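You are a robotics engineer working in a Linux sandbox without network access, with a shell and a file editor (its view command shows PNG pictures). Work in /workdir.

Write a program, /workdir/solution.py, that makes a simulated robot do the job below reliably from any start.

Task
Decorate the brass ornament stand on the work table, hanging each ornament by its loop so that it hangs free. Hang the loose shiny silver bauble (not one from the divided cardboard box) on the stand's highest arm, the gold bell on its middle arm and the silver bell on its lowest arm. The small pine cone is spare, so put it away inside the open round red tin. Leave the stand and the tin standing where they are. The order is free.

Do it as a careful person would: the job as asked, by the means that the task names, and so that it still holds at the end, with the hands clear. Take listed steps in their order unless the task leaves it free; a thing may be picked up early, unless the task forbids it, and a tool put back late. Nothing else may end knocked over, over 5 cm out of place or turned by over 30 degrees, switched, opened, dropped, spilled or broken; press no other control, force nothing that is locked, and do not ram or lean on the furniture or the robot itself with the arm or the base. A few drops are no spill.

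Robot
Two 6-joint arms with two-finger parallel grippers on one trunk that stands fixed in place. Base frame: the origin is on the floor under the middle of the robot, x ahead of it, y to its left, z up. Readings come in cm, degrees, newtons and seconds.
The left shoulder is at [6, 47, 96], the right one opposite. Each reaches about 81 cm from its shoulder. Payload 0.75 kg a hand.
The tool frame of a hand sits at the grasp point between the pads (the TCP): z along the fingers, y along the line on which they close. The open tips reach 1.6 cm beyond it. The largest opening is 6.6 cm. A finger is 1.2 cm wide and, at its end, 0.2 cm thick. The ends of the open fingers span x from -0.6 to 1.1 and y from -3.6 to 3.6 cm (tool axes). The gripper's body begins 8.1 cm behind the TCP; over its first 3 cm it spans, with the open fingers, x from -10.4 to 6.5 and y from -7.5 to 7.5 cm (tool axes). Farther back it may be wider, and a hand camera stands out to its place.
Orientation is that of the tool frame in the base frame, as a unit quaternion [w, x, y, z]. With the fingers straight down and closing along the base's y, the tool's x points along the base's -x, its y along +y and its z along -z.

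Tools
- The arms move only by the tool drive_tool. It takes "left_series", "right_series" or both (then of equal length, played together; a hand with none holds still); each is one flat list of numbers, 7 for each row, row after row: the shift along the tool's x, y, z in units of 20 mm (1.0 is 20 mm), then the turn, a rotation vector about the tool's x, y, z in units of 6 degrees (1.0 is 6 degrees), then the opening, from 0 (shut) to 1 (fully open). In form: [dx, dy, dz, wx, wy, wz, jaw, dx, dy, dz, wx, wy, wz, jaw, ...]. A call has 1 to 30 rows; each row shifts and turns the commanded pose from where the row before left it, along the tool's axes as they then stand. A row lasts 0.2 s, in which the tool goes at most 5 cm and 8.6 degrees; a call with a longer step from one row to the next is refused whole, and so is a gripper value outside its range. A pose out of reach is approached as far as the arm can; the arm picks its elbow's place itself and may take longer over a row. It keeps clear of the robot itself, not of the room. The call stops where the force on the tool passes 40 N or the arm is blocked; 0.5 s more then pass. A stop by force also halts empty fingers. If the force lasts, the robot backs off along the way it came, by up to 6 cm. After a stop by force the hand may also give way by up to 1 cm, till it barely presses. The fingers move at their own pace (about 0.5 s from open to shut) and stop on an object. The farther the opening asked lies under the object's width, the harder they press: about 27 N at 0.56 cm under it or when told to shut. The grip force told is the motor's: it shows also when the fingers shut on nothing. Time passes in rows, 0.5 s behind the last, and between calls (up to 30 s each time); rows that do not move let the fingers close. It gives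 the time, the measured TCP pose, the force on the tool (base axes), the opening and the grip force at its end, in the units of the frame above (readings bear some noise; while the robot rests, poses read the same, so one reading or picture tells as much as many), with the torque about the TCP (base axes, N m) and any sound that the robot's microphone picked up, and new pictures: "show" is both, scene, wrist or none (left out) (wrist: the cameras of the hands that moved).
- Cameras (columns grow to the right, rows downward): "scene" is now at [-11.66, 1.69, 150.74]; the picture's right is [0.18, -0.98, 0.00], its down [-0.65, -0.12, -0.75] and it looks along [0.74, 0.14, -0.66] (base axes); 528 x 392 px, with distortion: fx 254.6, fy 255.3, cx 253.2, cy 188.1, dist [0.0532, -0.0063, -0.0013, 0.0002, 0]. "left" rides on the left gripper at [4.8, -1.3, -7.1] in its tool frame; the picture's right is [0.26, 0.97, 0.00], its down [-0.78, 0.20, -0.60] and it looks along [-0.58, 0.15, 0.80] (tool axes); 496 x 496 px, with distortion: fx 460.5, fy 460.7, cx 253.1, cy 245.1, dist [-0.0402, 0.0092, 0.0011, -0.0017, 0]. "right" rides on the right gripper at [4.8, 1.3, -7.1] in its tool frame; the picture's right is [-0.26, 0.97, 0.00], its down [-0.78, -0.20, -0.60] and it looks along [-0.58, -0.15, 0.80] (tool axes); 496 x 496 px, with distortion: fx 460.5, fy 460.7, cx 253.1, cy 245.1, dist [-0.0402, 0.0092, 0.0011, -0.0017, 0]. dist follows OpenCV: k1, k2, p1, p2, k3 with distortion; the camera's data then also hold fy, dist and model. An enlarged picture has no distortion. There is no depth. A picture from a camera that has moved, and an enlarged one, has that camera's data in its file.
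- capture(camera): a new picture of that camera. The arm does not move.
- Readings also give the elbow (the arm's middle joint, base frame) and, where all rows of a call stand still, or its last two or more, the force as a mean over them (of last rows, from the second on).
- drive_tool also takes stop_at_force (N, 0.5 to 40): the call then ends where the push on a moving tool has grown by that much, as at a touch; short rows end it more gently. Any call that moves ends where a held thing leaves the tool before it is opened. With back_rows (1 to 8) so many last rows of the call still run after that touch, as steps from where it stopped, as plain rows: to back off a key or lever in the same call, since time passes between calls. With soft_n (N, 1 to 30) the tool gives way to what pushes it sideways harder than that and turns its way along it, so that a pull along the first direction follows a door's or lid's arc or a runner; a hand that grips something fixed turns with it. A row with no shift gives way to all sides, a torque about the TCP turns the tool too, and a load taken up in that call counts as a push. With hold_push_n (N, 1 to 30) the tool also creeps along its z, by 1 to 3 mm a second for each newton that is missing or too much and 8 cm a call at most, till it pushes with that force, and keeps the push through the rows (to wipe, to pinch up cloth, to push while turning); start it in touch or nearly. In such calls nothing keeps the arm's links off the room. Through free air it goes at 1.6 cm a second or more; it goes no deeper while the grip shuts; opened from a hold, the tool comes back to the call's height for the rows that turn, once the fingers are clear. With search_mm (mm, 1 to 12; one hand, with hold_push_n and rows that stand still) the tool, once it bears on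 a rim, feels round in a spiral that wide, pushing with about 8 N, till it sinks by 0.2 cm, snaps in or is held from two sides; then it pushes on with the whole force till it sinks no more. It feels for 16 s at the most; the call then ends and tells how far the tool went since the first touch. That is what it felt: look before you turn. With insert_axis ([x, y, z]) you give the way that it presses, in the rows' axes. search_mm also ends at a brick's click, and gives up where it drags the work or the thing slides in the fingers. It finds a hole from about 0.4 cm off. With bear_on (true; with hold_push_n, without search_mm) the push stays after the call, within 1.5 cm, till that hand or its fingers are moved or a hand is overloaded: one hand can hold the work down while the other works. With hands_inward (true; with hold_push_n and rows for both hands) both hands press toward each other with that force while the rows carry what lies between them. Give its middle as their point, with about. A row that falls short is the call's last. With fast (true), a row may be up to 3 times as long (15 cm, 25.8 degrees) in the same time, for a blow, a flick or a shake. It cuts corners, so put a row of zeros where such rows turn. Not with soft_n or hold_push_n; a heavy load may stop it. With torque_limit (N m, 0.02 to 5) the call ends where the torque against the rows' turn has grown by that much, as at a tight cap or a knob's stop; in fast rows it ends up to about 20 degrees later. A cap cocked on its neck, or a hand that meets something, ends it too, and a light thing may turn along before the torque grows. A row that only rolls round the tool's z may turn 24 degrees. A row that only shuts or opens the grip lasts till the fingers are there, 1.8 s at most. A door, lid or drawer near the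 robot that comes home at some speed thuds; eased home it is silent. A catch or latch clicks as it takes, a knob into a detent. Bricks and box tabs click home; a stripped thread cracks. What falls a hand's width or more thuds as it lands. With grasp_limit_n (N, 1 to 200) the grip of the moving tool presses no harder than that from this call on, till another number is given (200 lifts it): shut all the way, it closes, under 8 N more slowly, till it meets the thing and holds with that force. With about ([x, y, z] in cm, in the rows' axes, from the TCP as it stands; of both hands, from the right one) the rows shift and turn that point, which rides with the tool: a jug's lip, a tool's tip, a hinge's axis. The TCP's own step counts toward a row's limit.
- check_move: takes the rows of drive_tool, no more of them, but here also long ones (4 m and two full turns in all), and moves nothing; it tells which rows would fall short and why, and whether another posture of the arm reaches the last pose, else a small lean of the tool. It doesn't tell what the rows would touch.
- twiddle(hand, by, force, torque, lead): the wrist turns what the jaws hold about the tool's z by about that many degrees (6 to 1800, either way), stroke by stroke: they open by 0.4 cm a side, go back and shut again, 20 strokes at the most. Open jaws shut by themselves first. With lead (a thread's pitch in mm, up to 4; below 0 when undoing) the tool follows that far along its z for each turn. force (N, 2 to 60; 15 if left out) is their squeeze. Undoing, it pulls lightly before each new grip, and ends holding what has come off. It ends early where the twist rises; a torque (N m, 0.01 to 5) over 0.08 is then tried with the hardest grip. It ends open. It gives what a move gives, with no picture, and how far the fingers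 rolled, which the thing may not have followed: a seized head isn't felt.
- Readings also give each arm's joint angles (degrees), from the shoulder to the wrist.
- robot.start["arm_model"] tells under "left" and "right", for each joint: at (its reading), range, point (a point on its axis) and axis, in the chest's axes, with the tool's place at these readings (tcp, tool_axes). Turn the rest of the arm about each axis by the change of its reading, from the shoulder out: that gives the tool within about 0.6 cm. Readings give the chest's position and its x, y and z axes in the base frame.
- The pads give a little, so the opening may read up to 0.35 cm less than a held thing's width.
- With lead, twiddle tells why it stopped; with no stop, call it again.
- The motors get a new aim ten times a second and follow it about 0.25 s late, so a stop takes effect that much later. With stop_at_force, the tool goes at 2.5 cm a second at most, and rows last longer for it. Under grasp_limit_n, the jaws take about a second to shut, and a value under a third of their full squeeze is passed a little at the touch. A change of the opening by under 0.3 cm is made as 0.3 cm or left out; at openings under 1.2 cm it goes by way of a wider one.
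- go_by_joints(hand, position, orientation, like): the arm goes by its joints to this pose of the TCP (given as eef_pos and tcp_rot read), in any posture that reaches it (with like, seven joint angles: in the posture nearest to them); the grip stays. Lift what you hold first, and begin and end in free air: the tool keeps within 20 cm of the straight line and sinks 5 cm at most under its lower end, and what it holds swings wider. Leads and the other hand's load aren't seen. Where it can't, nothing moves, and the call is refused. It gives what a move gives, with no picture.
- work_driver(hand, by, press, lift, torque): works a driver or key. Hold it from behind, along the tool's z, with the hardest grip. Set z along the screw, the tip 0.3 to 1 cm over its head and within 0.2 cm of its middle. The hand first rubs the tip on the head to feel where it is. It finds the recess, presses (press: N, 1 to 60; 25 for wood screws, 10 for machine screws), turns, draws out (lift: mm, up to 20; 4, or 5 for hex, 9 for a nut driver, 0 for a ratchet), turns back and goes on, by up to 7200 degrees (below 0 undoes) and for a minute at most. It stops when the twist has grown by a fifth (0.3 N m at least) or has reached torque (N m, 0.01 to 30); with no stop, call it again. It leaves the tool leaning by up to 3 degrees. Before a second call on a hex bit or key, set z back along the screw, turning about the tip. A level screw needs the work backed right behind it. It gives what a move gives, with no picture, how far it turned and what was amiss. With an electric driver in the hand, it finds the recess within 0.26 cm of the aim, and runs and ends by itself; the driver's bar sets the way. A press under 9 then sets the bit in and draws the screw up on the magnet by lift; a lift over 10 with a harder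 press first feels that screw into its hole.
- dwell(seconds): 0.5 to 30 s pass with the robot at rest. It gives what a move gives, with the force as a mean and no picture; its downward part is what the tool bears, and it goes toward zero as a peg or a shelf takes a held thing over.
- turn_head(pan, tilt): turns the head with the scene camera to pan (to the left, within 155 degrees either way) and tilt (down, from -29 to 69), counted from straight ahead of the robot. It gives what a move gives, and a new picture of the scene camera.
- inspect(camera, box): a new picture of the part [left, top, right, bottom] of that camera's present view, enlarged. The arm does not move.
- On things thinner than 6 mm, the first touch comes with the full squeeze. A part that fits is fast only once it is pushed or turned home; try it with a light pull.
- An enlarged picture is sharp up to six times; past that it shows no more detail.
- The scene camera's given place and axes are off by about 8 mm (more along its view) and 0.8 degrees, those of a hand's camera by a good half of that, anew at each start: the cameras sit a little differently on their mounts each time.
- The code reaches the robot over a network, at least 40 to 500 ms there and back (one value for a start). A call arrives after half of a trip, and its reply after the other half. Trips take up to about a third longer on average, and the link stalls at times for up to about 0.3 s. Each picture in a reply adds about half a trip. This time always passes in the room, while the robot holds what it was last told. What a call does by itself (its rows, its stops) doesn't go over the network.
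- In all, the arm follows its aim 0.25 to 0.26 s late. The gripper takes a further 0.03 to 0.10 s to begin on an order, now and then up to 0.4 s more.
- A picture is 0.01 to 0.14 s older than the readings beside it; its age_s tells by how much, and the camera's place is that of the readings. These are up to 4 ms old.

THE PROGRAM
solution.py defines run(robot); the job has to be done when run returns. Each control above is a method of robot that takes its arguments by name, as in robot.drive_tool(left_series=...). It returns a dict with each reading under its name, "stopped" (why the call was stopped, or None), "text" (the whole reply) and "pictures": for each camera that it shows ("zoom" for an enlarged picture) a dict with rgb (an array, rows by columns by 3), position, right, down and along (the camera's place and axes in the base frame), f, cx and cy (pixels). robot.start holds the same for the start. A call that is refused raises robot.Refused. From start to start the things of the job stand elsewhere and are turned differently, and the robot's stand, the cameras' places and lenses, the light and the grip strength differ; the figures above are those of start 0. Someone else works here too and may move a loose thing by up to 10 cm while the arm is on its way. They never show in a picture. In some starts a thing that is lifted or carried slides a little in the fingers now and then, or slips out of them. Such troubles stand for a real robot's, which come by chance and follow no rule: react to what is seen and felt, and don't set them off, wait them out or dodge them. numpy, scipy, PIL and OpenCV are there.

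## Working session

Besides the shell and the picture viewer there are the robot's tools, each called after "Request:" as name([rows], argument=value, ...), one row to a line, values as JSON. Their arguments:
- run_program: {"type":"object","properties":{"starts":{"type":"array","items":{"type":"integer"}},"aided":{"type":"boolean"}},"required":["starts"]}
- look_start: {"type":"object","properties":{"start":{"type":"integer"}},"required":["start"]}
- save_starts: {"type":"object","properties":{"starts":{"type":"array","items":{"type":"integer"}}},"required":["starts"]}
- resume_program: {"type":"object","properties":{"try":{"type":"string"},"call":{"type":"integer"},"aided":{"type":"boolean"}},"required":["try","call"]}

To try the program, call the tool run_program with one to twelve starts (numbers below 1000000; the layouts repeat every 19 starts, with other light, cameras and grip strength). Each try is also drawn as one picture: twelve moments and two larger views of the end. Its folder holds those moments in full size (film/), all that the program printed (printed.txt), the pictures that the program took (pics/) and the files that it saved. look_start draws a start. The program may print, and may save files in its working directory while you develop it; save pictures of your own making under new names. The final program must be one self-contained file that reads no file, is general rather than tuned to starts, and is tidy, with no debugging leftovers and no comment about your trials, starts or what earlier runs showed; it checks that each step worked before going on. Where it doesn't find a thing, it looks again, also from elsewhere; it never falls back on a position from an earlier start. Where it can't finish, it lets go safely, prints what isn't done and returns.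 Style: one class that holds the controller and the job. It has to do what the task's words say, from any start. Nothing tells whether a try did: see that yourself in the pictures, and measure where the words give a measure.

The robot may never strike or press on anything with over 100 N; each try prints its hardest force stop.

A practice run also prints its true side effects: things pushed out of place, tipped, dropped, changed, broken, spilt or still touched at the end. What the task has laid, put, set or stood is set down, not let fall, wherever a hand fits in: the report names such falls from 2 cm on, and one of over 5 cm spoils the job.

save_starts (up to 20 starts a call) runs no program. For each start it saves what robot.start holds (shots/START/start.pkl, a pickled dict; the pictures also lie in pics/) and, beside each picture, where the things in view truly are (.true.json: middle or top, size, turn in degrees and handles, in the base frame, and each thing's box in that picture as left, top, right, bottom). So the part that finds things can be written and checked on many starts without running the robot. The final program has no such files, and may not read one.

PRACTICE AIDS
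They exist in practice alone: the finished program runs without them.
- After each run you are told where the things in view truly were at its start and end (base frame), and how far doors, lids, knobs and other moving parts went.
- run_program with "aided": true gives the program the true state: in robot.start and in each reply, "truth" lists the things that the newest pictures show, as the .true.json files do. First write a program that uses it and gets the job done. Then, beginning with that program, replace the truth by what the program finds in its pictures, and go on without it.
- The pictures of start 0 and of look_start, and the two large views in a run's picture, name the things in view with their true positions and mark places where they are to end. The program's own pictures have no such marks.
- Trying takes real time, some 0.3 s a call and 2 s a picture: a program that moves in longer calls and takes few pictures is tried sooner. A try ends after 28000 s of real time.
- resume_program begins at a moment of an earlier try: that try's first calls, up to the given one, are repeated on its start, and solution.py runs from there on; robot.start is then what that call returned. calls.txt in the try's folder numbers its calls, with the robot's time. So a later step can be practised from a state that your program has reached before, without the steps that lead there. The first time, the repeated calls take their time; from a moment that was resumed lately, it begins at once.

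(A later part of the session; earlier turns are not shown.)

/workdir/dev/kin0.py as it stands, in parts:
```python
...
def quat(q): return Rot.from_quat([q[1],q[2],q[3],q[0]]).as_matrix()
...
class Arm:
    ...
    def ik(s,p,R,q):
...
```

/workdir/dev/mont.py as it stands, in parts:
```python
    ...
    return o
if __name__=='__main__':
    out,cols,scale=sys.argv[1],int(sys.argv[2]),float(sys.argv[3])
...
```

Request:
run_program(starts=[8,5,7])

```text
start 8: the program ran to its end; ended at 127 s after 97 calls; force stops 0; side effects: none; picture: runs/004_start8/film.png
truly, at the start (base frame, cm): shiny silver bauble middle [76.4, 28.3, 78.1], turned 135.0 degrees; top arm of the stand top [55.9, 10.6, 109.2], turned -135.0 degrees; gold bell ornament middle [65.1, 22.6, 80.6], turned -129.0 degrees; middle arm of the stand top [63.2, 12.2, 102.2], turned 160.0 degrees; silver bell ornament middle [46.0, 0.7, 80.6], turned 135.0 degrees; low arm of the stand top [54.2, 3.3, 96.2], turned -70.0 degrees; pine cone ornament middle [48.2, -6.9, 81.0], turned -119.0 degrees; round tin middle [65.3, -16.8, 78.7], turned 83.0 degrees
truly, at the end (base frame, cm): shiny silver bauble middle [76.4, 28.3, 78.1], turned 135.0 degrees; top arm of the stand top [55.9, 10.6, 109.2], turned -135.0 degrees; gold bell ornament middle [65.1, 22.6, 80.6], turned -129.0 degrees; middle arm of the stand top [63.2, 12.2, 102.2], turned 160.0 degrees; silver bell ornament middle [46.0, 0.7, 80.6], turned 135.0 degrees; low arm of the stand top [54.2, 3.3, 96.2], turned -70.0 degrees; pine cone ornament middle [48.2, -6.9, 81.0], turned -119.0 degrees; round tin middle [65.3, -16.8, 78.7], turned 83.0 degrees; brass ornament stand middle [59.6, 6.9, 95.2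], turned -45.0 degrees
 6.6
left err [-0.13  0.23 -0.38] [ 0.9  0.2 -0.2] [ -10.   20.  110.   88.   76. -132.] [-8.9, -0.8, 2.2] 6.6
left err [-0.19  0.05 -0.48] [ 1.1  0.1 -0.1] [ -10.   20.  110.   89.   76. -132.] [-11.3, -2.8, 2.9] 6.6
left err [-0.13  0.2  -0.91] [ 0.8  0.9 -0.3] [ -10.   20.  109.   89.   76. -131.] [-11.7, 0.2, -1.1] 6.6
left err [ 0.31  0.13 -0.37] [ 0.9 -0.2  0.2] [ -10.   20.  109.   89.   76. -131.] [5.7, -1.0, 1.4] 6.6
left err [ 0.16  0.05 -0.7 ] [1.1 0.3 0.1] [ -10.   20.  109.   90.   76. -132.] [4.0, -1.1, 2.3] 6.6
left err [ 0.37  0.33 -0.86] [1.1 0.5 0.4] [ -10.   20.  109.   90.   78. -132.] [9.1, 1.2, -1.1] 6.6
left err [ 0.34  0.36 -0.91] [0.9 0.4 0.4] [  -9.   20.  109.   90.   78. -132.] [7.2, 1.3, -0.5] 6.6
left err [ 0.25  0.12 -1.34] [0.8 1.  0. ] [ -10.   20.  109.   89.   79. -131.] [12.4, 0.9, -5.1] 6.6
left err [ 0.36  0.34 -1.36] [0.9 1.2 0.5] [ -10.   20.  110.   89.   79. -128.] [8.5, 1.4, -4.8] 6.6
left err [ 0.34  0.42 -1.42] [0.3 1.3 0.2] [  -9.   20.  110.   88.   77. -129.] [14.3, 4.2, -5.1] 6.6
left err [ 0.35  0.39 -1.11] [1.1 0.6 0.5] [  -9.   20.  110.   88.   78. -129.] [10.2, 2.3, -2.6] 6.6
left err [ 0.21  0.32 -0.95] [1.  0.8 0.4] [  -8.   20.  110.   89.   78. -129.] [10.1, 2.4, 0.2] 6.6
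left err [ 0.28  0.16 -0.69] [0.4 0.7 0.1] [  -8.   20.  110.   88.   78. -130.] [6.4, 0.1, -0.5] 6.6
left err [ 0.3   0.12 -0.75] [0.8 0.7 0. ] [  -8.   20.  110.   88.   78. -130.] [9.1, 1.3, 0.3] 6.6
left err [ 0.22  0.1  -0.48] [1.2 0.1 0. ] [  -9.   20.  112.   89.   84. -131.] [6.2, 0.1, 2.6] 6.6
left err [ 0.15  0.23 -0.16] [ 0.6 -0.4  0.1] [  -9.   20.  112.   89.   82. -131.] [2.7, 0.4, 3.9] 6.6
left err [ 0.12  0.28 -0.22] [0.5 0.2 0.1] [  -9.   20.  112.   88.   82. -132.] [-1.9, 0.6, 2.8] 6.6
left err [-0.17  0.19 -0.75] [ 0.7  0.8 -0.1] [  -9.   20.  112.   90.   80. -132.] [-10.7, -2.0, 0.8] 6.6
left err [-0.27  0.05 -0.64] [ 0.9  0.5 -0.5] [  -9.   20.  112.   90.   80. -132.] [-12.3, -2.2, 1.7] 6.6
left err [ 0.2   0.2  -0.87] [ 0.6  0.7 -0. ] [ -10.   20.  114.   87.   78. -132.] [10.5, 0.5, -2.0] 6.6
left err [ 0.3   0.42 -0.9 ] [0.8 0.5 0.3] [ -10.   20.  114.   86.   78. -132.] [8.7, 2.0, -2.0] 6.6
left err [ 0.12  0.08 -0.62] [ 0.9 -0.  -0.1] [ -10.   20.  115.   86.   78. -130.] [8.6, 1.2, -0.4] 6.6
left err [-0.23  0.09 -1.51] [ 0.4  1.8 -0.2] [ -11.   20.  115.   85.   77. -130.] [-3.7, -1.3, -7.1] 6.6
left err [-0.11  0.26 -1.71] [ 0.9  1.7 -0.1] [ -11.   20.  114.   87.   78. -129.] [-2.5, -1.2, -6.7] 6.6

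start 5: the program ran to its end; ended at 130 s after 97 calls; force stops 0; side effects: none; picture: runs/004_start5/film.png
truly, at the start (base frame, cm): shiny silver bauble middle [69.3, 21.3, 78.1], turned 135.0 degrees; top arm of the stand top [48.8, 3.5, 109.2], turned -135.0 degrees; gold bell ornament middle [58.0, 12.7, 80.6], turned 135.0 degrees; middle arm of the stand top [56.1, 5.2, 102.2], turned 160.0 degrees; silver bell ornament middle [38.5, -7.2, 80.6], turned 68.0 degrees; low arm of the stand top [47.2, -3.8, 96.2], turned -70.0 degrees; pine cone ornament middle [34.9, -14.4, 81.0], turned -133.0 degrees; round tin middle [47.7, -24.0, 78.7], turned 11.0 degrees; brass ornament stand middle [52.5, -0.2, 95.2], turned -45.0 degrees
truly, at the end (base frame, cm): shiny silver bauble middle [69.3, 21.3, 78.1], turned 135.0 degrees; top arm of the stand top [48.8, 3.5, 109.2], turned -135.0 degrees; gold bell ornament middle [58.0, 12.7, 80.6], turned 135.0 degrees; middle arm of the stand top [56.1, 5.2, 102.2], turned 160.0 degrees; silver bell ornament middle [38.5, -7.2, 80.6], turned 68.0 degrees; low arm of the stand top [47.2, -3.8, 96.2], turned -70.0 degrees; pine cone ornament middle [34.9, -14.4, 81.0], turned -133.0 degrees; round tin middle [47.7, -24.0, 78.7], turned 11.0 degrees; brass ornament stand middle [52.5, -0.2, 95.2], turned -45.0 degrees
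truly, parts that move: right back drawer slides from 0 (shut) to 320 (open) mm: 0 at the start, 0 to 0 on the way, 0 at the end
r [-0.09  0.19 -0.33] [ 0.8  0.2 -0.1] [ -10.   20.  110.   88.   76. -132.] [-1.3, 1.4, 2.0] 6.6
left err [-0.18  0.04 -0.43] [ 1.   0.3 -0.2] [ -10.   20.  110.   88.   77. -131.] [-12.0, -2.9, 2.8] 6.6
left err [-0.21  0.11 -0.97] [ 0.7  1.1 -0.2] [  -9.   20.  109.   89.   76. -131.] [-7.8, 0.2, -2.1] 6.6
left err [ 0.14 -0.08 -0.33] [ 0.6 -0.2 -0.2] [  -9.   20.  109.   89.   76. -131.] [4.3, -0.9, 2.8] 6.6
left err [ 0.03 -0.03 -0.63] [ 1.   0.7 -0.4] [ -10.   20.  109.   90.   77. -131.] [-0.2, -1.7, 1.0] 6.6
left err [ 0.14  0.2  -0.98] [0.8 1.  0.2] [ -10.   20.  110.   90.   78. -132.] [7.9, 1.9, -1.0] 6.6
left err [ 0.15  0.21 -0.99] [0.7 1.1 0.1] [  -9.   20.  110.   89.   78. -131.] [2.8, 0.9, -3.2] 6.6
left err [ 0.16 -0.05 -1.36] [0.5 1.3 0. ] [  -9.   20.  110.   89.   79. -130.] [7.7, -0.6, -4.3] 6.6
left err [ 0.18  0.11 -1.34] [0.6 1.3 0.1] [  -9.   20.  110.   89.   79. -128.] [4.9, -0.7, -4.4] 6.6
left err [ 0.25  0.21 -1.41] [ 0.3  1.7 -0. ] [  -9.   20.  110.   88.   77. -129.] [13.7, 2.5, -5.7] 6.6
left err [ 0.22  0.17 -1.11] [1.1 1.  0.2] [  -9.   20.  110.   88.   78. -129.] [9.8, 2.2, -2.7] 6.6
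left err [ 0.15  0.24 -0.95] [0.9 0.8 0.1] [  -8.   20.  110.   89.   78. -129.] [6.8, 3.5, -1.1] 6.6
left err [ 0.18  0.03 -0.74] [ 0.5  1.1 -0.2] [  -8.   20.  110.   88.   78. -130.] [8.8, 0.7, -2.6] 6.6
left err [ 0.08 -0.01 -0.79] [ 0.8  0.9 -0.2] [  -8.   20.  111.   88.   78. -130.] [6.8, -0.8, 0.3] 6.6
left err [ 0.14 -0.03 -0.41] [ 1.1  0.1 -0.2] [  -9.   20.  112.   89.   84. -131.] [3.1, -0.6, 1.1] 6.6
left err [ 0.14  0.1  -0.05] [ 0.4 -0.4  0. ] [  -9.   20.  112.   89.   82. -130.] [2.2, 0.8, 4.5] 6.6
left err [ 0.15  0.16 -0.18] [ 0.5 -0.2  0.2] [  -9.   20.  112.   88.   82. -132.] [3.8, 0.6, 2.6] 6.6
left err [-0.09  0.04 -0.52] [ 0.4  0.6 -0.2] [  -9.   20.  112.   90.   80. -132.] [-3.5, 0.6, 1.4] 6.6
left err [-0.27 -0.09 -0.51] [ 0.8  0.1 -0.4] [  -9.   20.  112.   90.   80. -132.] [-10.8, -1.5, 1.6] 6.6
left err [ 0.06 -0.07 -0.79] [ 0.4  0.8 -0.4] [ -10.   20.  114.   87.   78. -132.] [8.5, 1.8, -2.5] 6.6
left err [ 0.27  0.2  -0.87] [0.7 0.6 0.3] [ -10.   20.  114.   86.   78. -132.] [9.3, 1.5, -3.0] 6.6
left err [ 0.07 -0.06 -0.55] [ 0.7  0.4 -0.3] [ -10.   20.  115.   86.   78. -130.] [7.3, 1.1, 0.6] 6.6
left err [-0.18 -0.08 -1.34] [ 0.2  1.7 -0.3] [ -11.   20.  114.   86.   77. -130.] [-2.3, -0.6, -6.3] 6.6
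left err [-0.11  0.08 -1.73] [ 0.8  2.2 -0.2] [ -11.   20.  114.   87.   78. -128.] [0.7, 0.0, -8.9] 6.6

start 7: the program ran to its end; ended at 113 s after 97 calls; force stops 0; side effects: none; picture: runs/004_start7/film.png
truly, at the start (base frame, cm): shiny silver bauble middle [76.4, 28.3, 78.1], turned 135.0 degrees; top arm of the stand top [55.9, 10.6, 109.2], turned -135.0 degrees; gold bell ornament middle [65.1, 19.8, 80.6], turned 135.0 degrees; middle arm of the stand top [63.2, 12.2, 102.2], turned 160.0 degrees; silver bell ornament middle [45.8, -1.1, 80.6], turned -170.0 degrees; low arm of the stand top [54.2, 3.3, 96.2], turned -70.0 degrees; pine cone ornament middle [42.0, -9.1, 81.0], turned -30.0 degrees; round tin middle [65.1, -22.3, 78.7], turned 35.0 degrees
truly, at the end (base frame, cm): shiny silver bauble middle [76.4, 28.3, 78.1], turned 135.0 degrees; top arm of the stand top [55.9, 10.6, 109.2], turned -135.0 degrees; gold bell ornament middle [65.1, 19.8, 80.6], turned 135.0 degrees; middle arm of the stand top [63.2, 12.2, 102.2], turned 160.0 degrees; silver bell ornament middle [45.8, -1.1, 80.6], turned -170.0 degrees; low arm of the stand top [54.2, 3.3, 96.2], turned -70.0 degrees; pine cone ornament middle [42.0, -9.1, 81.0], turned -30.0 degrees; round tin middle [65.1, -22.3, 78.7], turned 35.0 degrees; brass ornament stand middle [59.6, 6.9, 95.2], turned -45.0 degrees
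, 1.4, 4.0] 6.6
left err [-0.06  0.14 -0.2 ] [ 0.7  0.1 -0.2] [ -10.   20.  110.   88.   76. -132.] [-2.9, 0.2, 2.0] 6.6
left err [-0.11  0.02 -0.39] [ 1.2  0.  -0.3] [ -10.   20.  109.   88.   76. -132.] [-13.2, -3.3, 2.4] 6.6
left err [-0.18  0.17 -0.79] [ 0.5  0.9 -0.3] [ -10.   20.  109.   89.   76. -131.] [-9.4, 0.6, -1.3] 6.6
left err [ 0.23  0.04 -0.32] [0.8 0.1 0.1] [ -10.   20.  109.   89.   76. -131.] [5.0, -0.2, 1.0] 6.6
left err [ 0.1   0.07 -0.53] [0.8 0.3 0. ] [ -10.   20.  109.   90.   77. -132.] [6.3, -0.6, 1.1] 6.6
left err [ 0.26  0.32 -0.84] [0.9 0.6 0.3] [ -10.   20.  109.   90.   78. -132.] [9.3, 1.6, -1.2] 6.6
left err [ 0.35  0.37 -0.87] [0.7 0.6 0.5] [  -9.   20.  109.   90.   78. -132.] [8.1, 1.4, -2.9] 6.6
left err [ 0.3   0.11 -1.36] [0.7 1.4 0.2] [  -9.   20.  110.   89.   78. -130.] [10.0, -0.5, -5.1] 6.6
left err [ 0.24  0.23 -1.21] [0.6 1.1 0.1] [  -9.   20.  110.   89.   79. -128.] [6.7, 0.9, -4.5] 6.6
left err [ 0.29  0.29 -1.2 ] [ 0.   1.5 -0.1] [  -9.   20.  110.   88.   78. -129.] [9.8, 2.2, -5.9] 6.6
left err [ 0.36  0.27 -0.9 ] [1.2 0.7 0.1] [  -9.   20.  110.   88.   78. -129.] [9.3, 0.2, -1.3] 6.6
left err [ 0.28  0.3  -0.75] [0.9 0.7 0. ] [  -8.   20.  110.   88.   78. -129.] [4.6, 1.6, -1.1] 6.6
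left err [ 0.23  0.13 -0.73] [0.4 0.7 0.1] [  -8.   20.  110.   88.   78. -130.] [9.5, 1.5, -2.7] 6.6
left err [ 0.29  0.13 -0.65] [0.7 0.6 0.1] [  -8.   20.  110.   88.   78. -130.] [7.1, -0.2, -0.2] 6.6
left err [ 0.24  0.05 -0.31] [ 1.  -0.  -0.2] [  -9.   20.  112.   89.   84. -130.] [4.9, -1.0, 2.3] 6.6
left err [0.17 0.18 0.02] [ 0.3 -0.3  0. ] [  -9.   20.  112.   89.   82. -130.] [3.9, 1.4, 3.6] 6.6
left err [ 0.15  0.25 -0.15] [0.3 0.4 0.2] [  -9.   20.  112.   88.   82. -131.] [0.2, 0.5, 2.3] 6.6
left err [-0.1   0.1  -0.51] [ 0.5  0.9 -0.3] [  -9.   20.  112.   90.   80. -132.] [-3.5, 0.5, 0.4] 6.6
left err [-0.23 -0.06 -0.52] [ 0.9  0.6 -0.6] [  -9.   20.  112.   90.   80. -132.] [-9.3, -1.2, 0.4] 6.6
left err [ 0.21 -0.03 -0.66] [ 0.4  0.6 -0.2] [ -10.   20.  113.   87.   78. -132.] [8.1, 1.5, -1.8] 6.6
left err [ 0.32  0.22 -0.81] [0.6 0.5 0.4] [ -10.   20.  114.   86.   78. -132.] [5.5, 0.4, -2.8] 6.6
left err [ 0.22 -0.02 -0.31] [ 0.6  0.  -0. ] [ -10.   20.  115.   86.   78. -130.] [7.3, 2.1, 0.3] 6.6
left err [-0.12 -0.04 -1.27] [ 0.   1.6 -0.2] [ -11.   20.  114.   86.   77. -130.] [-3.0, -1.3, -6.9] 6.6
left err [ 0.08  0.16 -1.59] [0.8 1.7 0.2] [ -11.   20.  114.   87.   78. -129.] [2.1, 1.2, -8.6] 6.6
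```

```bash
ls /workdir/runs
```

```text
002_start8
003_start8
004_start5
004_start7
004_start8
```

```bash
cd /workdir; ls -l --time-style=full-iso runs/004_*/{log.pkl,film.png,solution.py} | awk '{print $7,$9}'; cat > dev/an2.py <<'E'
import sys; sys.path.insert(0,'dev')
from kin0 import *
import matplotlib
E
python3 -c "import matplotlib" ; cat > dev/an2.py <<'E'
import sys; sys.path.insert(0,'dev')
from kin0 import *
np.set_printoptions(linewidth=200,suppress=True,precision=2)
for s in (8,5,7):
    L=pickle.load(open(f'runs/004_start{s}/log.pkl','rb')); A=Arm(L[0],'left')
    Q=[];C=[];tags=[]
    for l in L[2:]:
        q=np.radians(np.array(l['left_joint angles'])[[0,1,3,4,5,6]])
        qm=A.ik(np.array(l['left_eef_pos']),quat(l['left_tcp_rot']),q)
        qc=A.ik(*l['cmd']['left'],q); Q.append(np.degrees(q)); C.append(np.degrees(qc)); tags.append(l['tag'])
    Q=np.array(Q);C=np.array(C);E=Q-C
    for a,b in((1,48),(49,96)):
        dq=np.diff(Q,axis=0)[a:b]; e=E[1:][a:b]
        print(s,'pose',Q[a].round())
        for j in range(6):
            up=dq[:,j]>0.25; dn=dq[:,j]<-0.25
            print('   j',j,'up %.2f +-%.2f  down %.2f +-%.2f'%(e[up,j].mean(),e[up,j].std(),e[dn,j].mean(),e[dn,j].std()),'range',e[:,j].min().round(2),e[:,j].max().round(2))
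    if s==8:
        for k in range(8,36): print(tags[k][:5],(C[k]-C[k-1]),(Q[k]-Q[k-1]),E[k],L[2+k]['clock'])
E
python3 dev/an2.py
```

```text
00:00:00.000000000 runs/004_start5/film.png
05:44:33.894758675 runs/004_start5/log.pkl
05:42:22.696826995 runs/004_start5/solution.py
00:00:00.000000000 runs/004_start7/film.png
05:44:21.829020704 runs/004_start7/log.pkl
05:42:22.614205860 runs/004_start7/solution.py
00:00:00.000000000 runs/004_start8/film.png
05:44:31.846159337 runs/004_start8/log.pkl
05:42:22.125530229 runs/004_start8/solution.py
8 pose [  7.  28.  79.  11.  50. -29.]
   j 0 up -0.15 +-0.15  down 0.09 +-0.12 range -0.4 0.39
   j 1 up nan +-nan  down 1.56 +-1.30 range -0.28 2.59
   j 2 up -0.09 +-0.06  down 0.59 +-0.08 range -0.46 0.85
   j 3 up -1.07 +-0.23  down -0.78 +-0.20 range -1.56 -0.52
   j 4 up -0.22 +-0.24  down 0.01 +-0.19 range -0.73 0.42
   j 5 up 0.11 +-0.21  down 0.36 +-0.30 range -0.44 0.96
8 pose [ -10.   18.  109.   95.   74. -131.]
   j 0 up -0.40 +-0.11  down -0.08 +-0.08 range -0.59 0.08
   j 1 up -0.12 +-0.09  down 1.78 +-0.00 range -0.34 1.93
   j 2 up -0.38 +-0.16  down 0.41 +-0.19 range -0.64 0.82
   j 3 up -0.91 +-0.13  down -0.61 +-0.13 range -1.09 -0.35
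   j 4 up -0.62 +-0.14  down -0.20 +-0.18 range -0.88 0.22
   j 5 up -0.34 +-0.15  down -0.07 +-0.24 range -0.63 0.28
move  [-0.09 -0.18 -0.02 -0.21 -0.22 -0.63] [-0.1 -0.2 -0.1 -0.2 -0.2 -0.8] [ 0.1   2.58  0.2  -1.04  0.35  0.53] 14.0
move  [ 0.12  0.57  0.19 -0.92  0.36 -0.57] [ 0.   0.   0.  -0.5 -0.1 -0.9] [-0.02  2.01  0.01 -0.62 -0.1   0.2 ] 14.9
move  [ 0.19 -0.27  0.47 -0.19 -1.26 -0.36] [ 0.1  0.   0.  -0.7 -0.8  0.1] [-0.11  2.28 -0.46 -1.13  0.36  0.66] 15.8
move  [-0.04  0.51 -1.51 -2.81  0.34 -1.19] [ 0.   0.  -0.2 -2.2 -0.3 -1.6] [-0.07  1.77  0.85 -0.52 -0.28  0.25] 16.7
dwell [-0.  0. -0. -0.  0.  0.] [ 0.  -0.1 -0.2 -0.2  0.   0. ] [-0.07  1.67  0.65 -0.72 -0.28  0.25] 20.3
move  [-0.01  0.44 -0.71  0.33  0.81 -0.19] [ 0.   0.  -0.7  0.1  1.  -0.3] [-0.06  1.24  0.66 -0.95 -0.09  0.14] 21.2
move  [-0.33  0.39  0.31  0.81 -0.53 -1.12] [ 0.   0.  -0.1  0.2 -0.1 -0.3] [ 0.27  0.85  0.25 -1.56  0.34  0.96] 22.1
move  [-0.08 -0.14  0.56  0.16 -1.51 -0.78] [-0.1  0.   0.   0.3 -1.7 -1. ] [ 0.25  0.99 -0.31 -1.42  0.15  0.74] 23.0
move  [ 0.22  0.34 -0.23  0.01  0.32  0.62] [-0.1  0.   0.1  0.3 -0.1 -0.1] [-0.07  0.65  0.02 -1.13 -0.27  0.02] 23.9
move  [ 0.72  0.34 -0.02 -0.63  2.45 -5.2 ] [ 0.4  0.   0.  -0.1  2.5 -5. ] [-0.4   0.31  0.04 -0.6  -0.22  0.22] 25.0
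move  [-0.18 -0.   -0.58  0.32 -0.84  1.4 ] [ 0.2  0.   0.  -0.2 -0.4  1.5] [-0.02  0.32  0.62 -1.12  0.22  0.32] 25.9
move  [-0.15  0.28  0.78  0.33 -0.94 -0.63] [ 0.   0.1  0.   0.3 -1.  -0.4] [ 0.14  0.14 -0.16 -1.15  0.17  0.55] 26.8
move  [ 0.42 -0.08 -0.24  0.12 -0.29  1.31] [ 0.   0.   0.   0.2 -0.6  0.7] [-0.28  0.22  0.08 -1.07 -0.14 -0.06] 27.8
move  [-0.14 -0.02 -0.22  0.36 -0.95  1.03] [ 0.   0.1  0.1  0.5 -0.9  1. ] [-0.15  0.34  0.4  -0.93 -0.1  -0.09] 28.7
move  [ 1.24 -1.84 -3.56  1.42  6.09 -1.99] [ 1.3 -0.1 -3.3  1.1  6.2 -1.3] [-0.09  2.09  0.66 -1.25  0.02  0.6 ] 30.2
move  [-0.63  0.4   0.08 -0.6  -0.91  1.03] [-0.5  0.   0.   0.1 -1.   0.3] [ 0.04  1.69  0.57 -0.55 -0.07 -0.13] 31.6
move  [-0.31  0.23  0.41 -0.81 -0.8  -0.26] [-0.2  0.   0.  -1.2 -0.8  0. ] [ 0.16  1.45  0.16 -0.94 -0.08  0.14] 32.9
move  [-0.16 -0.35 -0.09  1.11 -0.5   0.48] [-0.2 -0.1  0.   1.1 -0.4  0.2] [ 0.12  1.7   0.25 -0.95  0.03 -0.15] 34.2
move  [ 0.01 -0.03  0.35  0.17 -0.18 -0.45] [ 0.   0.   0.1  0.1 -0.3  0. ] [ 0.11  1.74  0.   -1.02 -0.09  0.3 ] 35.5
move  [ 0.6  -0.57 -1.15 -2.34 -1.33  4.43] [ 0.3  0.  -0.7 -2.  -1.   4.2] [-0.19  2.31  0.46 -0.68  0.24  0.08] 36.8
move  [-0.56  0.26 -0.52  0.05  0.46 -0.11] [-0.3 -0.1 -0.4 -0.2  0.1  0. ] [ 0.07  1.95  0.58 -0.93 -0.12  0.19] 38.1
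move  [-0.34  0.26  0.95  0.58  1.27  0.26] [-0.3  0.   0.3  0.6  0.9  0. ] [ 0.1   1.69 -0.07 -0.91 -0.49 -0.07] 39.4
move  [-0.29  0.09  0.47  0.08 -0.46  0.2 ] [-0.2  0.   0.4 -0.1 -0.1  0.6] [ 0.2   1.6  -0.13 -1.08 -0.14  0.33] 40.7
move  [-0.59  0.45  0.2  -0.95  0.11  1.09] [-0.7  0.   0.1 -0.6  0.   0.7] [ 0.09  1.15 -0.23 -0.73 -0.25 -0.06] 42.0
move  [ 0.42  0.3  -0.99  6.96  1.72 -2.79] [ 0.4  0.   0.   6.4  1.6 -2.1] [ 0.07  0.85  0.75 -1.29 -0.37  0.63] 43.5
dwell [ 0.  0. -0. -0.  0.  0.] [ 0.   0.  -0.2  0.   0.1  0. ] [ 0.07  0.85  0.55 -1.29 -0.27  0.63] 47.2
move  [-0.3   0.09 -0.24 -0.49 -0.94  1.2 ] [-0.2  0.  -0.1 -0.1 -1.   0.5] [ 0.18  0.76  0.7  -0.91 -0.34 -0.07] 48.5
move  [ 0.25 -1.04  0.58 -1.87  0.41  0.23] [ 0.   0.   0.  -1.6  0.1  0.3] [-0.07  1.79  0.12 -0.64 -0.65  0.  ] 49.8
5 pose [  7.  27.  79.  11.  50. -29.]
   j 0 up -0.00 +-0.08  down 0.28 +-0.08 range -0.13 0.5
   j 1 up -0.16 +-0.00  down 1.00 +-1.38 range -0.38 2.47
   j 2 up -0.14 +-0.12  down 0.47 +-0.15 range -0.42 0.76
   j 3 up -0.87 +-0.23  down -0.71 +-0.20 range -1.33 -0.42
   j 4 up -0.19 +-0.23  down 0.13 +-0.22 range -0.72 0.55
   j 5 up 0.10 +-0.22  down 0.35 +-0.22 range -0.28 0.72
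5 pose [ -10.   18.  109.   95.   74. -130.]
   j 0 up -0.20 +-0.05  down 0.14 +-0.06 range -0.29 0.24
   j 1 up -0.16 +-0.12  down nan +-nan range -0.31 1.93
   j 2 up -0.25 +-0.11  down 0.37 +-0.13 range -0.5 0.55
   j 3 up -0.82 +-0.13  down -0.45 +-0.14 range -1.06 -0.15
   j 4 up -0.58 +-0.17  down -0.16 +-0.13 range -0.98 0.07
   j 5 up -0.19 +-0.17  down 0.05 +-0.17 range -0.59 0.47
7 pose [  7.  28.  79.  11.  50. -29.]
   j 0 up -0.16 +-0.06  down 0.08 +-0.05 range -0.27 0.18
   j 1 up 0.16 +-0.00  down 1.00 +-1.31 range -0.3 2.49
   j 2 up -0.13 +-0.14  down 0.18 +-0.13 range -0.73 0.59
   j 3 up -0.83 +-0.13  down -0.69 +-0.12 range -1.13 -0.52
   j 4 up -0.10 +-0.28  down 0.39 +-0.27 range -0.64 0.66
   j 5 up 0.01 +-0.19  down 0.30 +-0.24 range -0.25 0.77
7 pose [ -10.   18.  109.   95.   74. -130.]
   j 0 up -0.30 +-0.07  down 0.08 +-0.07 range -0.4 0.19
   j 1 up -0.19 +-0.09  down 1.66 +-0.00 range -0.4 1.91
   j 2 up -0.42 +-0.15  down 0.19 +-0.16 range -0.8 0.45
   j 3 up -0.79 +-0.12  down -0.41 +-0.15 range -1.08 -0.09
   j 4 up -0.60 +-0.10  down -0.16 +-0.16 range -0.89 0.19
   j 5 up -0.13 +-0.19  down 0.18 +-0.19 range -0.61 0.5Traceback (most recent call last):
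  File "<string>", line 1, in <module>
    import matplotlib
ModuleNotFoundError: No module named 'matplotlib'
/workdir/dev/an2.py:17: RuntimeWarning: Mean of empty slice.
  print('   j',j,'up %.2f +-%.2f  down %.2f +-%.2f'%(e[up,j].mean(),e[up,j].std(),e[dn,j].mean(),e[dn,j].std()),'range',e[:,j].min().round(2),e[:,j].max().round(2))
numpy/_core/_methods.py:144: RuntimeWarning: invalid value encountered in scalar divide
  ret = ret.dtype.type(ret / rcount)
numpy/_core/_methods.py:222: RuntimeWarning: Degrees of freedom <= 0 for slice
  ret = _var(a, axis=axis, dtype=dtype, out=out, ddof=ddof,
numpy/_core/_methods.py:180: RuntimeWarning: invalid value encountered in divide
  arrmean = um.true_divide(arrmean, div, out=arrmean,
numpy/_core/_methods.py:214: RuntimeWarning: invalid value encountered in scalar divide
  ret = ret.dtype.type(ret / rcount)
```

```bash
cd /workdir; cat > dev/kin1.py <<'E'
import numpy as np, cv2, pickle
from types import SimpleNamespace as NS
from scipy.spatial.transform import Rotation as Rot
UP=np.array([0,0,1.])
def unit(v): v=np.asarray(v,float); return v/np.linalg.norm(v,axis=-1,keepdims=True)
def rotvec(v): return Rot.from_rotvec(v).as_matrix()
def logrot(R): return Rot.from_matrix(R).as_rotvec()
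def quat(q): return Rot.from_quat([q[1],q[2],q[3],q[0]]).as_matrix()
def ry(a): return rotvec(np.multiply.outer(a,[0,1.,0]))
def rz(a): return rotvec(np.multiply.outer(a,UP))
def tool_rot(heading,pitch,roll=0):
    h,p,r=np.radians([heading,pitch,roll]); return rz(h)@ry(np.pi/2+p)@rz(r)
SG={'left':-1,'right':1}; SH={'left':np.array([6,47,96.]),'right':np.array([6,-47,96.])}
UPPER=np.array([5.95,0,30.]); LIM=np.radians([[-175,175],[-104,70],[2,178],[-175,175],[-105,126],[-175,175]])
def fk(h,q,full=False):
    q=np.asarray(q,float); s=SG[h]
    R1=rz(s*q[...,0])@ry(q[...,1]); e=SH[h]+R1@UPPER; R2=R1@ry(q[...,2]); w=e+30*R2[...,2]
    R=R2@rz(s*q[...,3])@ry(q[...,4])@rz(s*q[...,5]); p=w+20*R[...,2]
    return (p,R,e,w) if full else (p,R)
def ik(h,p,R):
    s=SG[h]; w=p-20*R[...,2]-SH[h]; d=np.linalg.norm(w,axis=-1); L1=np.linalg.norm(UPPER); de=np.arctan2(UPPER[0],UPPER[2])
    with np.errstate(invalid='ignore'):
        a=np.arctan2(w[...,1],w[...,0]); q1=np.arccos(w[...,2]/d)-np.arccos((L1**2+d*d-900)/(2*L1*d))-de
        q2=np.arccos((d*d-L1**2-900)/(60*L1))+de
    M=np.swapaxes(rz(a)@ry(np.nan_to_num(q1+q2)),-1,-2)@R
    return np.stack([s*a,q1,q2,s*np.arctan2(M[...,1,2],M[...,0,2]),np.arccos(np.clip(M[...,2,2],-1,1)),s*np.arctan2(M[...,2,1],-M[...,2,0])],-1)
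def okq(q,m=6):
    m=np.radians(m); return np.all((q>LIM[:,0]+m)&(q<LIM[:,1]-m),-1)&(q[...,2]>np.radians(28))&(q[...,4]>np.radians(15))
class Bot:
    def __init__(s,robot):
        s.r=robot; s.last=robot.start; s.cmd={h:s.pose(h) for h in SG}; s.jaw={h:1.0 for h in SG}; s.log=[]
        s.keep('start',robot.start); s.mount={}
        for h in SG:
            p,R=s.pose(h); c=robot.start['pictures'][h]
            s.mount[h]=(R.T@(c['position']-p),R.T@np.array([c['right'],c['down'],c['along']]).T)
    def keep(s,tag,r):
        d={k:v for k,v in r.items() if k not in('text',)}; d['tag']=tag; d['cmd']=dict(s.cmd); s.log.append(d)
    def save(s): pickle.dump(s.log,open('log.pkl','wb'))
    def pose(s,h): return np.array(s.last[h+'_eef_pos']),quat(s.last[h+'_tcp_rot'])
    def q(s,h): return np.radians(np.array(s.last[h+'_joint angles'])[[0,1,3,4,5,6]])
    def rows(s,h,poses,show=None,tag='move',**kw):
        for k in range(0,len(poses),30):
            ser=[]; p0,R0=s.cmd[h]
            for p,R in poses[k:k+30]:
                ser+=list(R0.T@(p-p0)/2)+list(np.degrees(logrot(R0.T@R))/6)+[s.jaw[h]]; p0,R0=p,R
            a={h+'_series':[float(x) for x in ser]}
            if show and k+30>=len(poses): a['show']=show
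            r=s.r.drive_tool(**a,**kw); s.last=r; s.cmd[h]=(p0,R0); s.keep(tag+' '+h,r)
            if r['stopped']: print('STOP',r['stopped'])
        return r
    def joint(s,h,q,hold=1,**kw):
        q0=ik(h,*s.cmd[h]); t=np.linspace(0,1,200); p,R=fk(h,q0+np.outer(t,q-q0))
        c=np.r_[0,np.cumsum(np.maximum(np.linalg.norm(np.diff(p,axis=0),axis=1)/4,np.degrees(np.linalg.norm(logrot(R[1:]@R[:-1].transpose(0,2,1)),axis=1))/7.5)+np.abs(q-q0).max()/199/3)]
        n=max(1,int(np.ceil(c[-1]))); t=np.interp(np.arange(1,n+1)/n*c[-1],c,t) if c[-1]>0 else np.ones(1)
        p,R=fk(h,q0+np.outer(np.r_[t,[1]*hold],q-q0)); return s.rows(h,list(zip(p,R)),**kw)
    def go(s,h,p,R,**kw):
        q=ik(h,np.array(p,float),R)
        if not okq(q): print('skip',h,np.round(p),np.degrees(q).round()); return None
        return s.joint(h,q,**kw)
    def zoom(s,cam,u,w):
        H,W=(392,528) if cam=='scene' else (496,496)
        r=s.r.inspect(camera=cam,box=[max(0,int(u[0]-w)),max(0,int(u[1]-w*H/W)),min(W,int(u[0]+w)),min(H,int(u[1]+w*H/W))]); s.keep('zoom '+cam,r); return r['pictures']['zoom']
    def look_pose(s,h,eye,target,roll=0):
        d=unit(np.array(target,float)-eye); cp,cR=s.mount[h]; a=cR[:,2]
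        y=unit(np.cross(UP,d)); yt=unit(np.array([0,1,0])-a*a[1])
        R=rotvec(d*np.radians(roll))@np.column_stack([d,y,np.cross(d,y)])@np.column_stack([a,yt,np.cross(a,yt)]).T
        return np.array(eye)-R@cp,R
def proj(p,P):
    d=np.array(P)-p['position']; z=d@p['along']
    return np.stack([p['cx']+p['f']*(d@p['right'])/z,p['cy']+p['f']*(d@p['down'])/z],-1)
E
cat > dev/exp3.py <<'E'
def run(robot):
    b=Bot(robot); rng=np.random.default_rng(3)
    T={o['name']:o for o in robot.start['truth']}
    P=np.array(T['top arm of the stand']['top'])-7*np.array([-.707,.707,0])
    def pol(a,r,z,P=P): return np.array([P[0]+r*np.cos(np.radians(a)),P[1]+r*np.sin(np.radians(a)),z])
    park={h:np.radians([-25,-25,85,0,95,0]) for h in SG}
    for h in SG: b.joint(h,park[h])
    sc=robot.start['pictures']['scene']
    b.zoom('scene',proj(sc,pol(0,0,92))+[0,0],110); b.zoom('scene',proj(sc,pol(0,0,104)),44);b.zoom('scene',proj(sc,pol(0,0,80)),44)
    for h in SG:
        b.go(h,pol(135 if h=='left' else 225,45,118),tool_rot(-30*-SG[h],70))
        n=0
        while n<16:
            a=rng.uniform(95,175) if h=='left' else rng.uniform(190,275)
            eye=pol(a,rng.uniform(34,46),rng.uniform(92,128))
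            p,R=b.look_pose(h,eye,pol(0,0,rng.uniform(93,99)),rng.uniform(-70,70) if n%2 else 0)
            q=ik(h,p,R)
            if not okq(q) or p[0]<32: continue
            q0=ik(h,*b.cmd[h]); pp,RR,e,w=fk(h,q0+np.outer(np.linspace(0,1,20),q-q0),True)
            if np.linalg.norm(pp[:,:2]-P[:2],axis=1).min()<24 or pp[:,2].min()<90 or pp[:,0].min()<30: continue
            b.joint(h,q,show='wrist',tag='stand'); n+=1
            if n%5==1: b.zoom('scene',proj(sc,p-8*R[:,2]),60)
            if n%5==2:
                b.go(h,p+rng.normal(size=3)*1.5,R,show='wrist',tag='stand')
        b.go(h,pol(135 if h=='left' else 225,40,108),tool_rot(-30*-SG[h],70))
        for j in (0.6,0.3,0.0,1.0):
            b.jaw[h]=j; b.rows(h,[b.cmd[h]]*3,show='wrist',tag='jaw')
        objs=(('gold bell ornament',135),('shiny silver bauble',135)) if h=='left' else (('silver bell ornament',215),('pine cone ornament',235),('round tin',260))
        for nme,a in objs:
            c=np.array(T[nme]['centre'])
            for r,z in ((24,95),(22,85)) if h=='left' else ((16,98),(16,90)):
                if b.go(h,*b.look_pose(h,pol(a,r,z,c),c),show='wrist',tag=nme): b.zoom(h,(250,245),130)
            b.go(h,*b.look_pose(h,pol(a,20,105,c),c))
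        b.go(h,pol(135 if h=='left' else 225,45,118),tool_rot(-30*-SG[h],70))
        b.joint(h,park[h])
    b.save()
E
cat dev/kin1.py dev/exp3.py > solution.py; python3 - <<'E'
import sys; sys.path.insert(0,'dev')
from kin1 import *
L=pickle.load(open('runs/003_start8/log.pkl','rb'))
for l in L[2:16:3]:
  for h in SG:
    q=np.radians(np.array(l[h+'_joint angles'])[[0,1,3,4,5,6]]); p,R=fk(h,q)
    print((p-l[h+'_eef_pos']).round(2),np.degrees(logrot(R@quat(l[h+'_tcp_rot']).T)).round(2),np.degrees(ik(h,p,R)-q).round(3))
print(fk('left',np.radians([-25,-25,85,0,95,0])))
E
```

```text
[ 0.02  0.02 -0.04] [ 0.08 -0.02  0.03] [ 0.  0.  0.  0. -0.  0.]
[-0.02 -0.01 -0.02] [0.02 0.14 0.1 ] [ 0.  0.  0.  0. -0.  0.]
[ 0.01 -0.02 -0.04] [ 0.1  -0.01 -0.05] [ 0. -0.  0.  0.  0.  0.]
[-0.01 -0.01 -0.02] [0.02 0.03 0.1 ] [ 0.  0.  0.  0. -0.  0.]
[ 0.   -0.02  0.01] [ 0.05  0.07 -0.04] [ 0. -0.  0. -0. -0.  0.]
[-0.01 -0.01 -0.01] [0.02 0.03 0.1 ] [ 0.  0.  0.  0. -0.  0.]
[ 0.01  0.   -0.05] [ 0.1   0.02 -0.02] [ 0.  0.  0. -0. -0.  0.]
[ 0.05 -0.04 -0.07] [-0.07  0.04 -0.04] [ 0. -0.  0.  0. -0. -0.]
[ 0.02  0.01 -0.06] [ 0.13  0.12 -0.02] [ 0.  0.  0. -0. -0.  0.]
[-0.03  0.01 -0.07] [-0.09  0.08  0.09] [-0. -0. -0.  0.  0.  0.]
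(array([ 30.60363794,  58.47286479, 122.57765653]), array([[-0.8213938 , -0.42261826,  0.38302222],
       [-0.38302222,  0.90630779,  0.1786062 ],
       [-0.42261826,  0.        , -0.90630779]]))
```

Request:
run_program(starts=[8,10,1,13], aided=true)

```text
start 8: the simulator could not run this start; take another

start 10: the simulator could not run this start; take another

start 1: the simulator could not run this start; take another

start 13: the simulator could not run this start; take another
```

```bash
cd /workdir; ls runs; ls -la runs/005* 2>/dev/null | head -20; cat > dev/mock.py <<'E'
import sys,pickle,json,time,numpy as np
from scipy.spatial.transform import Rotation as Rot
sys.path.insert(0,'/workdir/dev')
import kin1
class Mock:
    class Refused(Exception): pass
    def __init__(s,n):
        s.start=pickle.load(open(f'/workdir/shots/{n}/start.pkl','rb')); s.start['truth']=json.load(open(f'/workdir/shots/{n}/pics/000_scene.true.json'))['things']
        s.p={h:(np.array(s.start[h+'_eef_pos']),kin1.quat(s.start[h+'_tcp_rot'])) for h in('left','right')}; s.n=0; s.t=0; s.pics=0
    def reply(s):
        r=dict(s.start); r['pictures']=dict(r['pictures'],zoom=r['pictures']['scene']); s.n+=1
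        for h,(p,R) in s.p.items():
            r[h+'_eef_pos']=list(p); x=Rot.from_matrix(R).as_quat(); r[h+'_tcp_rot']=[x[3],*x[:3]]
            q=np.degrees(kin1.ik(h,p,R)); r[h+'_joint angles']=[q[0],q[1],0,*q[2:]]
        return r
    def drive_tool(s,**k):
        s.pics+=bool(k.get('show'))
        for h in s.p:
            if h+'_series' in k:
                a=np.array(k[h+'_series']).reshape(-1,7); assert 1<=len(a)<=30; p,R=s.p[h]; s.t+=len(a)*.2+.7
                for r in a:
                    assert np.linalg.norm(r[:3])<=2.5 and np.linalg.norm(r[3:6])*6<=8.6,r
                    p=p+R@r[:3]*2; R=R@kin1.rotvec(np.radians(r[3:6]*6))
                s.p[h]=(p,R)
        return s.reply()
    def inspect(s,**k): s.pics+=1; return s.reply()
    def __getattr__(s,n): return lambda **k: s.reply()
if __name__=='__main__':
    import runpy,os
    g=runpy.run_path('/workdir/solution.py'); os.chdir('/tmp')
    for n in sys.argv[1:]:
        m=Mock(int(n)); t=time.time(); g['run'](m); print('mock',n,'calls',m.n,'pics',m.pics,'sim s',round(m.t),'cpu',round(time.time()-t,1))
E
timeout 20 python3 -X faulthandler -c "
import faulthandler,runpy,sys; faulthandler.dump_traceback_later(10,exit=True); sys.argv=['m','8']; runpy.run_path('dev/mock.py',run_name='__main__')" 2>&1 | head -8
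```

```text
002_start8
003_start8
004_start5
004_start7
004_start8
005_start1
005_start10
005_start13
005_start8
runs/005_start1:
total 24
drwxr-xr-x  4 agent agent 4096 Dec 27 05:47 .
drwxr-xr-x 11 agent agent 4096 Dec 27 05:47 ..
drwxr-xr-x  2 agent agent 4096 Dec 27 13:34 .link
drwxr-xr-x  2 agent agent 4096 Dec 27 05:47 pics
-rw-r--r--  1 agent agent    0 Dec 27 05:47 printed.txt
-rw-r--r--  1 agent agent 6617 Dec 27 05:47 solution.py

runs/005_start10:
total 24
drwxr-xr-x  4 agent agent 4096 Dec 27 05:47 .
drwxr-xr-x 11 agent agent 4096 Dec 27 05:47 ..
drwxr-xr-x  2 agent agent 4096 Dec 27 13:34 .link
drwxr-xr-x  2 agent agent 4096 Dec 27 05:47 pics
-rw-r--r--  1 agent agent    0 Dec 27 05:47 printed.txt
-rw-r--r--  1 agent agent 6617 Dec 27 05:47 solution.py

runs/005_start13:
total 24
Timeout (0:00:10)!
Thread 0x00007fcd28d24780 (most recent call first):
  File "/workdir/solution.py", line 90 in run
  File "dev/mock.py", line 32 in <module>
  File "<frozen runpy>", line 88 in _run_code
  File "<frozen runpy>", line 98 in _run_module_code
  File "<frozen runpy>", line 294 in run_path
  File "<string>", line 2 in <module>
```

```bash
cd /workdir; cat > dev/dog.py <<'E'


import threading as _th, os as _os, sys as _sys
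_run = run
def run(robot):
    def bite():
        print('WATCHDOG', flush=True); _os._exit(3)
    t = _th.Timer(WATCH, bite); t.daemon = True; t.start()
    try:
        _run(robot)
    finally:
        t.cancel()
E
python3 - <<'E'
s=open('dev/exp3.py').read()
s=s.replace("        while n<16:\n","        for attempt in range(1500):\n            if n>=14: break\n").replace("pp[:,0].min()<30","pp[-1,0]<30").replace("np.linalg.norm(pp[:,:2]-P[:2],axis=1).min()<24","np.linalg.norm(pp[:,:2]-P[:2],axis=1).min()<22")
open('dev/exp3.py','w').write(s)
E
(cat dev/kin1.py dev/exp3.py; echo "WATCH=900"; cat dev/dog.py) > solution.py; timeout 60 python3 dev/mock.py 8 10 1 13
```

```text
skip left [66. 39. 98.] [  6.  nan  nan 125. 173.  81.]
skip right [ 63. -27.  91.] [ 17.  nan  nan 126. 172.  58.]
skip right [ 64. -26.  85.] [ 14.  nan  nan  87. 160.  15.]
skip right [ 63. -31.  98.] [ 14.  nan  nan 146. 173.  75.]
mock 8 calls 80 pics 67 sim s 136 cpu 0.1
skip left [66. 39. 98.] [  6.  nan  nan 124. 173.  80.]
mock 10 calls 85 pics 71 sim s 142 cpu 0.1
skip left [59. 29. 98.] [ 16.  50.  26.   8. 104. -32.]
skip left [66. 39. 98.] [  6.  nan  nan 123. 173.  79.]
skip right [ 66. -26.  91.] [ 17.  nan  nan 125. 172.  57.]
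skip right [ 66. -24.  85.] [ 14.  nan  nan  87. 160.  15.]
skip right [ 65. -30.  98.] [ 15.  nan  nan 145. 173.  74.]
mock 1 calls 79 pics 67 sim s 135 cpu 0.1
mock 13 calls 86 pics 71 sim s 141 cpu 0.1
```

Request:
run_program(starts=[8,10,13,5], aided=true)

```text
start 8: the program ran to its end; ended at 148 s after 80 calls; force stops 0; side effects: none; picture: runs/006_start8/film.png
truly, at the start (base frame, cm): shiny silver bauble middle [76.4, 28.3, 78.1], turned 135.0 degrees; top arm of the stand top [55.9, 10.6, 109.2], turned -135.0 degrees; gold bell ornament middle [65.1, 22.6, 80.6], turned -129.0 degrees; middle arm of the stand top [63.2, 12.2, 102.2], turned 160.0 degrees; silver bell ornament middle [46.0, 0.7, 80.6], turned 135.0 degrees; low arm of the stand top [54.2, 3.3, 96.2], turned -70.0 degrees; pine cone ornament middle [48.2, -6.9, 81.0], turned -119.0 degrees; round tin middle [65.3, -16.8, 78.7], turned 83.0 degrees
truly, at the end (base frame, cm): shiny silver bauble middle [76.4, 28.3, 78.1], turned 135.0 degrees; top arm of the stand top [55.9, 10.6, 109.2], turned -135.0 degrees; gold bell ornament middle [65.1, 22.6, 80.6], turned -129.0 degrees; middle arm of the stand top [63.2, 12.2, 102.2], turned 160.0 degrees; silver bell ornament middle [46.0, 0.7, 80.6], turned 135.0 degrees; low arm of the stand top [54.2, 3.3, 96.2], turned -70.0 degrees; pine cone ornament middle [48.2, -6.9, 81.0], turned -119.0 degrees; round tin middle [65.3, -16.8, 78.7], turned 83.0 degrees
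truly, parts that move: right back drawer slides from 0 (shut) to 320 (open) mm: 0 at the start, 0 to 0 on the way, 0 at the end
skip left [66. 39. 98.] [  6.  nan  nan 125. 173.  81.]
skip right [ 63. -27.  91.] [ 17.  nan  nan 126. 172.  58.]
skip right [ 64. -26.  85.] [ 14.  nan  nan  87. 160.  15.]
skip right [ 63. -31.  98.] [ 14.  nan  nan 146. 173.  75.]

start 10: the program ran to its end; ended at 140 s after 85 calls; force stops 0; side effects: none; picture: runs/006_start10/film.png
truly, at the start (base frame, cm): shiny silver bauble middle [76.4, 28.3, 78.1], turned 135.0 degrees; top arm of the stand top [55.9, 10.6, 109.2], turned -135.0 degrees; gold bell ornament middle [66.4, 20.3, 80.6], turned 126.0 degrees; middle arm of the stand top [63.2, 12.2, 102.2], turned 160.0 degrees; silver bell ornament middle [47.3, -3.3, 80.6], turned -123.0 degrees; low arm of the stand top [54.2, 3.3, 96.2], turned -70.0 degrees; pine cone ornament middle [47.9, -14.4, 81.0], turned 142.0 degrees; round tin middle [59.4, -23.8, 78.7], turned 70.0 degrees
truly, at the end (base frame, cm): shiny silver bauble middle [76.4, 28.3, 78.1], turned 135.0 degrees; top arm of the stand top [55.9, 10.6, 109.2], turned -135.0 degrees; gold bell ornament middle [66.4, 20.3, 80.6], turned 126.0 degrees; middle arm of the stand top [63.2, 12.2, 102.2], turned 160.0 degrees; silver bell ornament middle [47.3, -3.3, 80.6], turned -123.0 degrees; low arm of the stand top [54.2, 3.3, 96.2], turned -70.0 degrees; pine cone ornament middle [47.9, -14.4, 81.0], turned 142.0 degrees; round tin middle [66.3, -27.2, 78.7], turned 69.0 degrees
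truly, parts that move: right back drawer slides from 0 (shut) to 320 (open) mm: 0 at the start, 0 to 0 on the way, 0 at the end
skip left [66. 39. 98.] [  6.  nan  nan 124. 173.  80.]

start 13: the program ran to its end; ended at 140 s after 86 calls; force stops 0; side effects: none; picture: runs/006_start13/film.png
truly, at the start (base frame, cm): shiny silver bauble middle [65.8, 17.7, 78.1], turned 135.0 degrees; top arm of the stand top [45.3, 0.0, 109.2], turned -135.0 degrees; gold bell ornament middle [54.4, 9.2, 80.6], turned 135.0 degrees; middle arm of the stand top [52.6, 1.6, 102.2], turned 160.0 degrees; silver bell ornament middle [35.4, -9.9, 80.6], turned 135.0 degrees; low arm of the stand top [43.6, -7.3, 96.2], turned -70.0 degrees; pine cone ornament middle [34.6, -19.4, 81.0], turned 35.0 degrees; round tin middle [51.6, -29.3, 78.7], turned -87.0 degrees; brass ornament stand middle [49.0, -3.7, 95.2], turned -45.0 degrees
truly, at the end (base frame, cm): shiny silver bauble middle [65.8, 17.7, 78.1], turned 135.0 degrees; top arm of the stand top [45.3, 0.0, 109.2], turned -135.0 degrees; gold bell ornament middle [54.4, 9.2, 80.6], turned 135.0 degrees; silver bell ornament middle [35.4, -9.9, 80.6], turned 135.0 degrees; low arm of the stand top [43.6, -7.3, 96.2], turned -70.0 degrees; pine cone ornament middle [34.6, -19.4, 81.0], turned 35.0 degrees; round tin middle [51.6, -29.3, 78.7], turned -87.0 degrees
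truly, parts that move: right back drawer slides from 0 (shut) to 320 (open) mm: 0 at the start, 0 to 0 on the way, 0 at the end

start 5: the program ran to its end; ended at 164 s after 86 calls; force stops 0; side effects: none; picture: runs/006_start5/film.png
truly, at the start (base frame, cm): shiny silver bauble middle [69.3, 21.3, 78.1], turned 135.0 degrees; top arm of the stand top [48.8, 3.5, 109.2], turned -135.0 degrees; gold bell ornament middle [58.0, 12.7, 80.6], turned 135.0 degrees; middle arm of the stand top [56.1, 5.2, 102.2], turned 160.0 degrees; silver bell ornament middle [38.5, -7.2, 80.6], turned 68.0 degrees; low arm of the stand top [47.2, -3.8, 96.2], turned -70.0 degrees; pine cone ornament middle [34.9, -14.4, 81.0], turned -133.0 degrees; round tin middle [47.7, -24.0, 78.7], turned 11.0 degrees; brass ornament stand middle [52.5, -0.2, 95.2], turned -45.0 degrees
truly, at the end (base frame, cm): shiny silver bauble middle [69.3, 21.3, 78.1], turned 135.0 degrees; top arm of the stand top [48.8, 3.5, 109.2], turned -135.0 degrees; gold bell ornament middle [58.0, 12.7, 80.6], turned 135.0 degrees; middle arm of the stand top [56.1, 5.2, 102.2], turned 160.0 degrees; silver bell ornament middle [38.5, -7.2, 80.6], turned 68.0 degrees; low arm of the stand top [47.2, -3.8, 96.2], turned -70.0 degrees; pine cone ornament middle [34.9, -14.4, 81.0], turned -133.0 degrees; round tin middle [47.7, -24.0, 78.7], turned 11.0 degrees
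truly, parts that move: right back drawer slides from 0 (shut) to 320 (open) mm: 0 at the start, 0 to 0 on the way, 0 at the end
skip left [59. 32. 98.] [ 14.  49.  28.   7. 106. -35.]
skip right [ 33. -30.  94.] [ 30. -19. 161. 172.  26. 133.]
```

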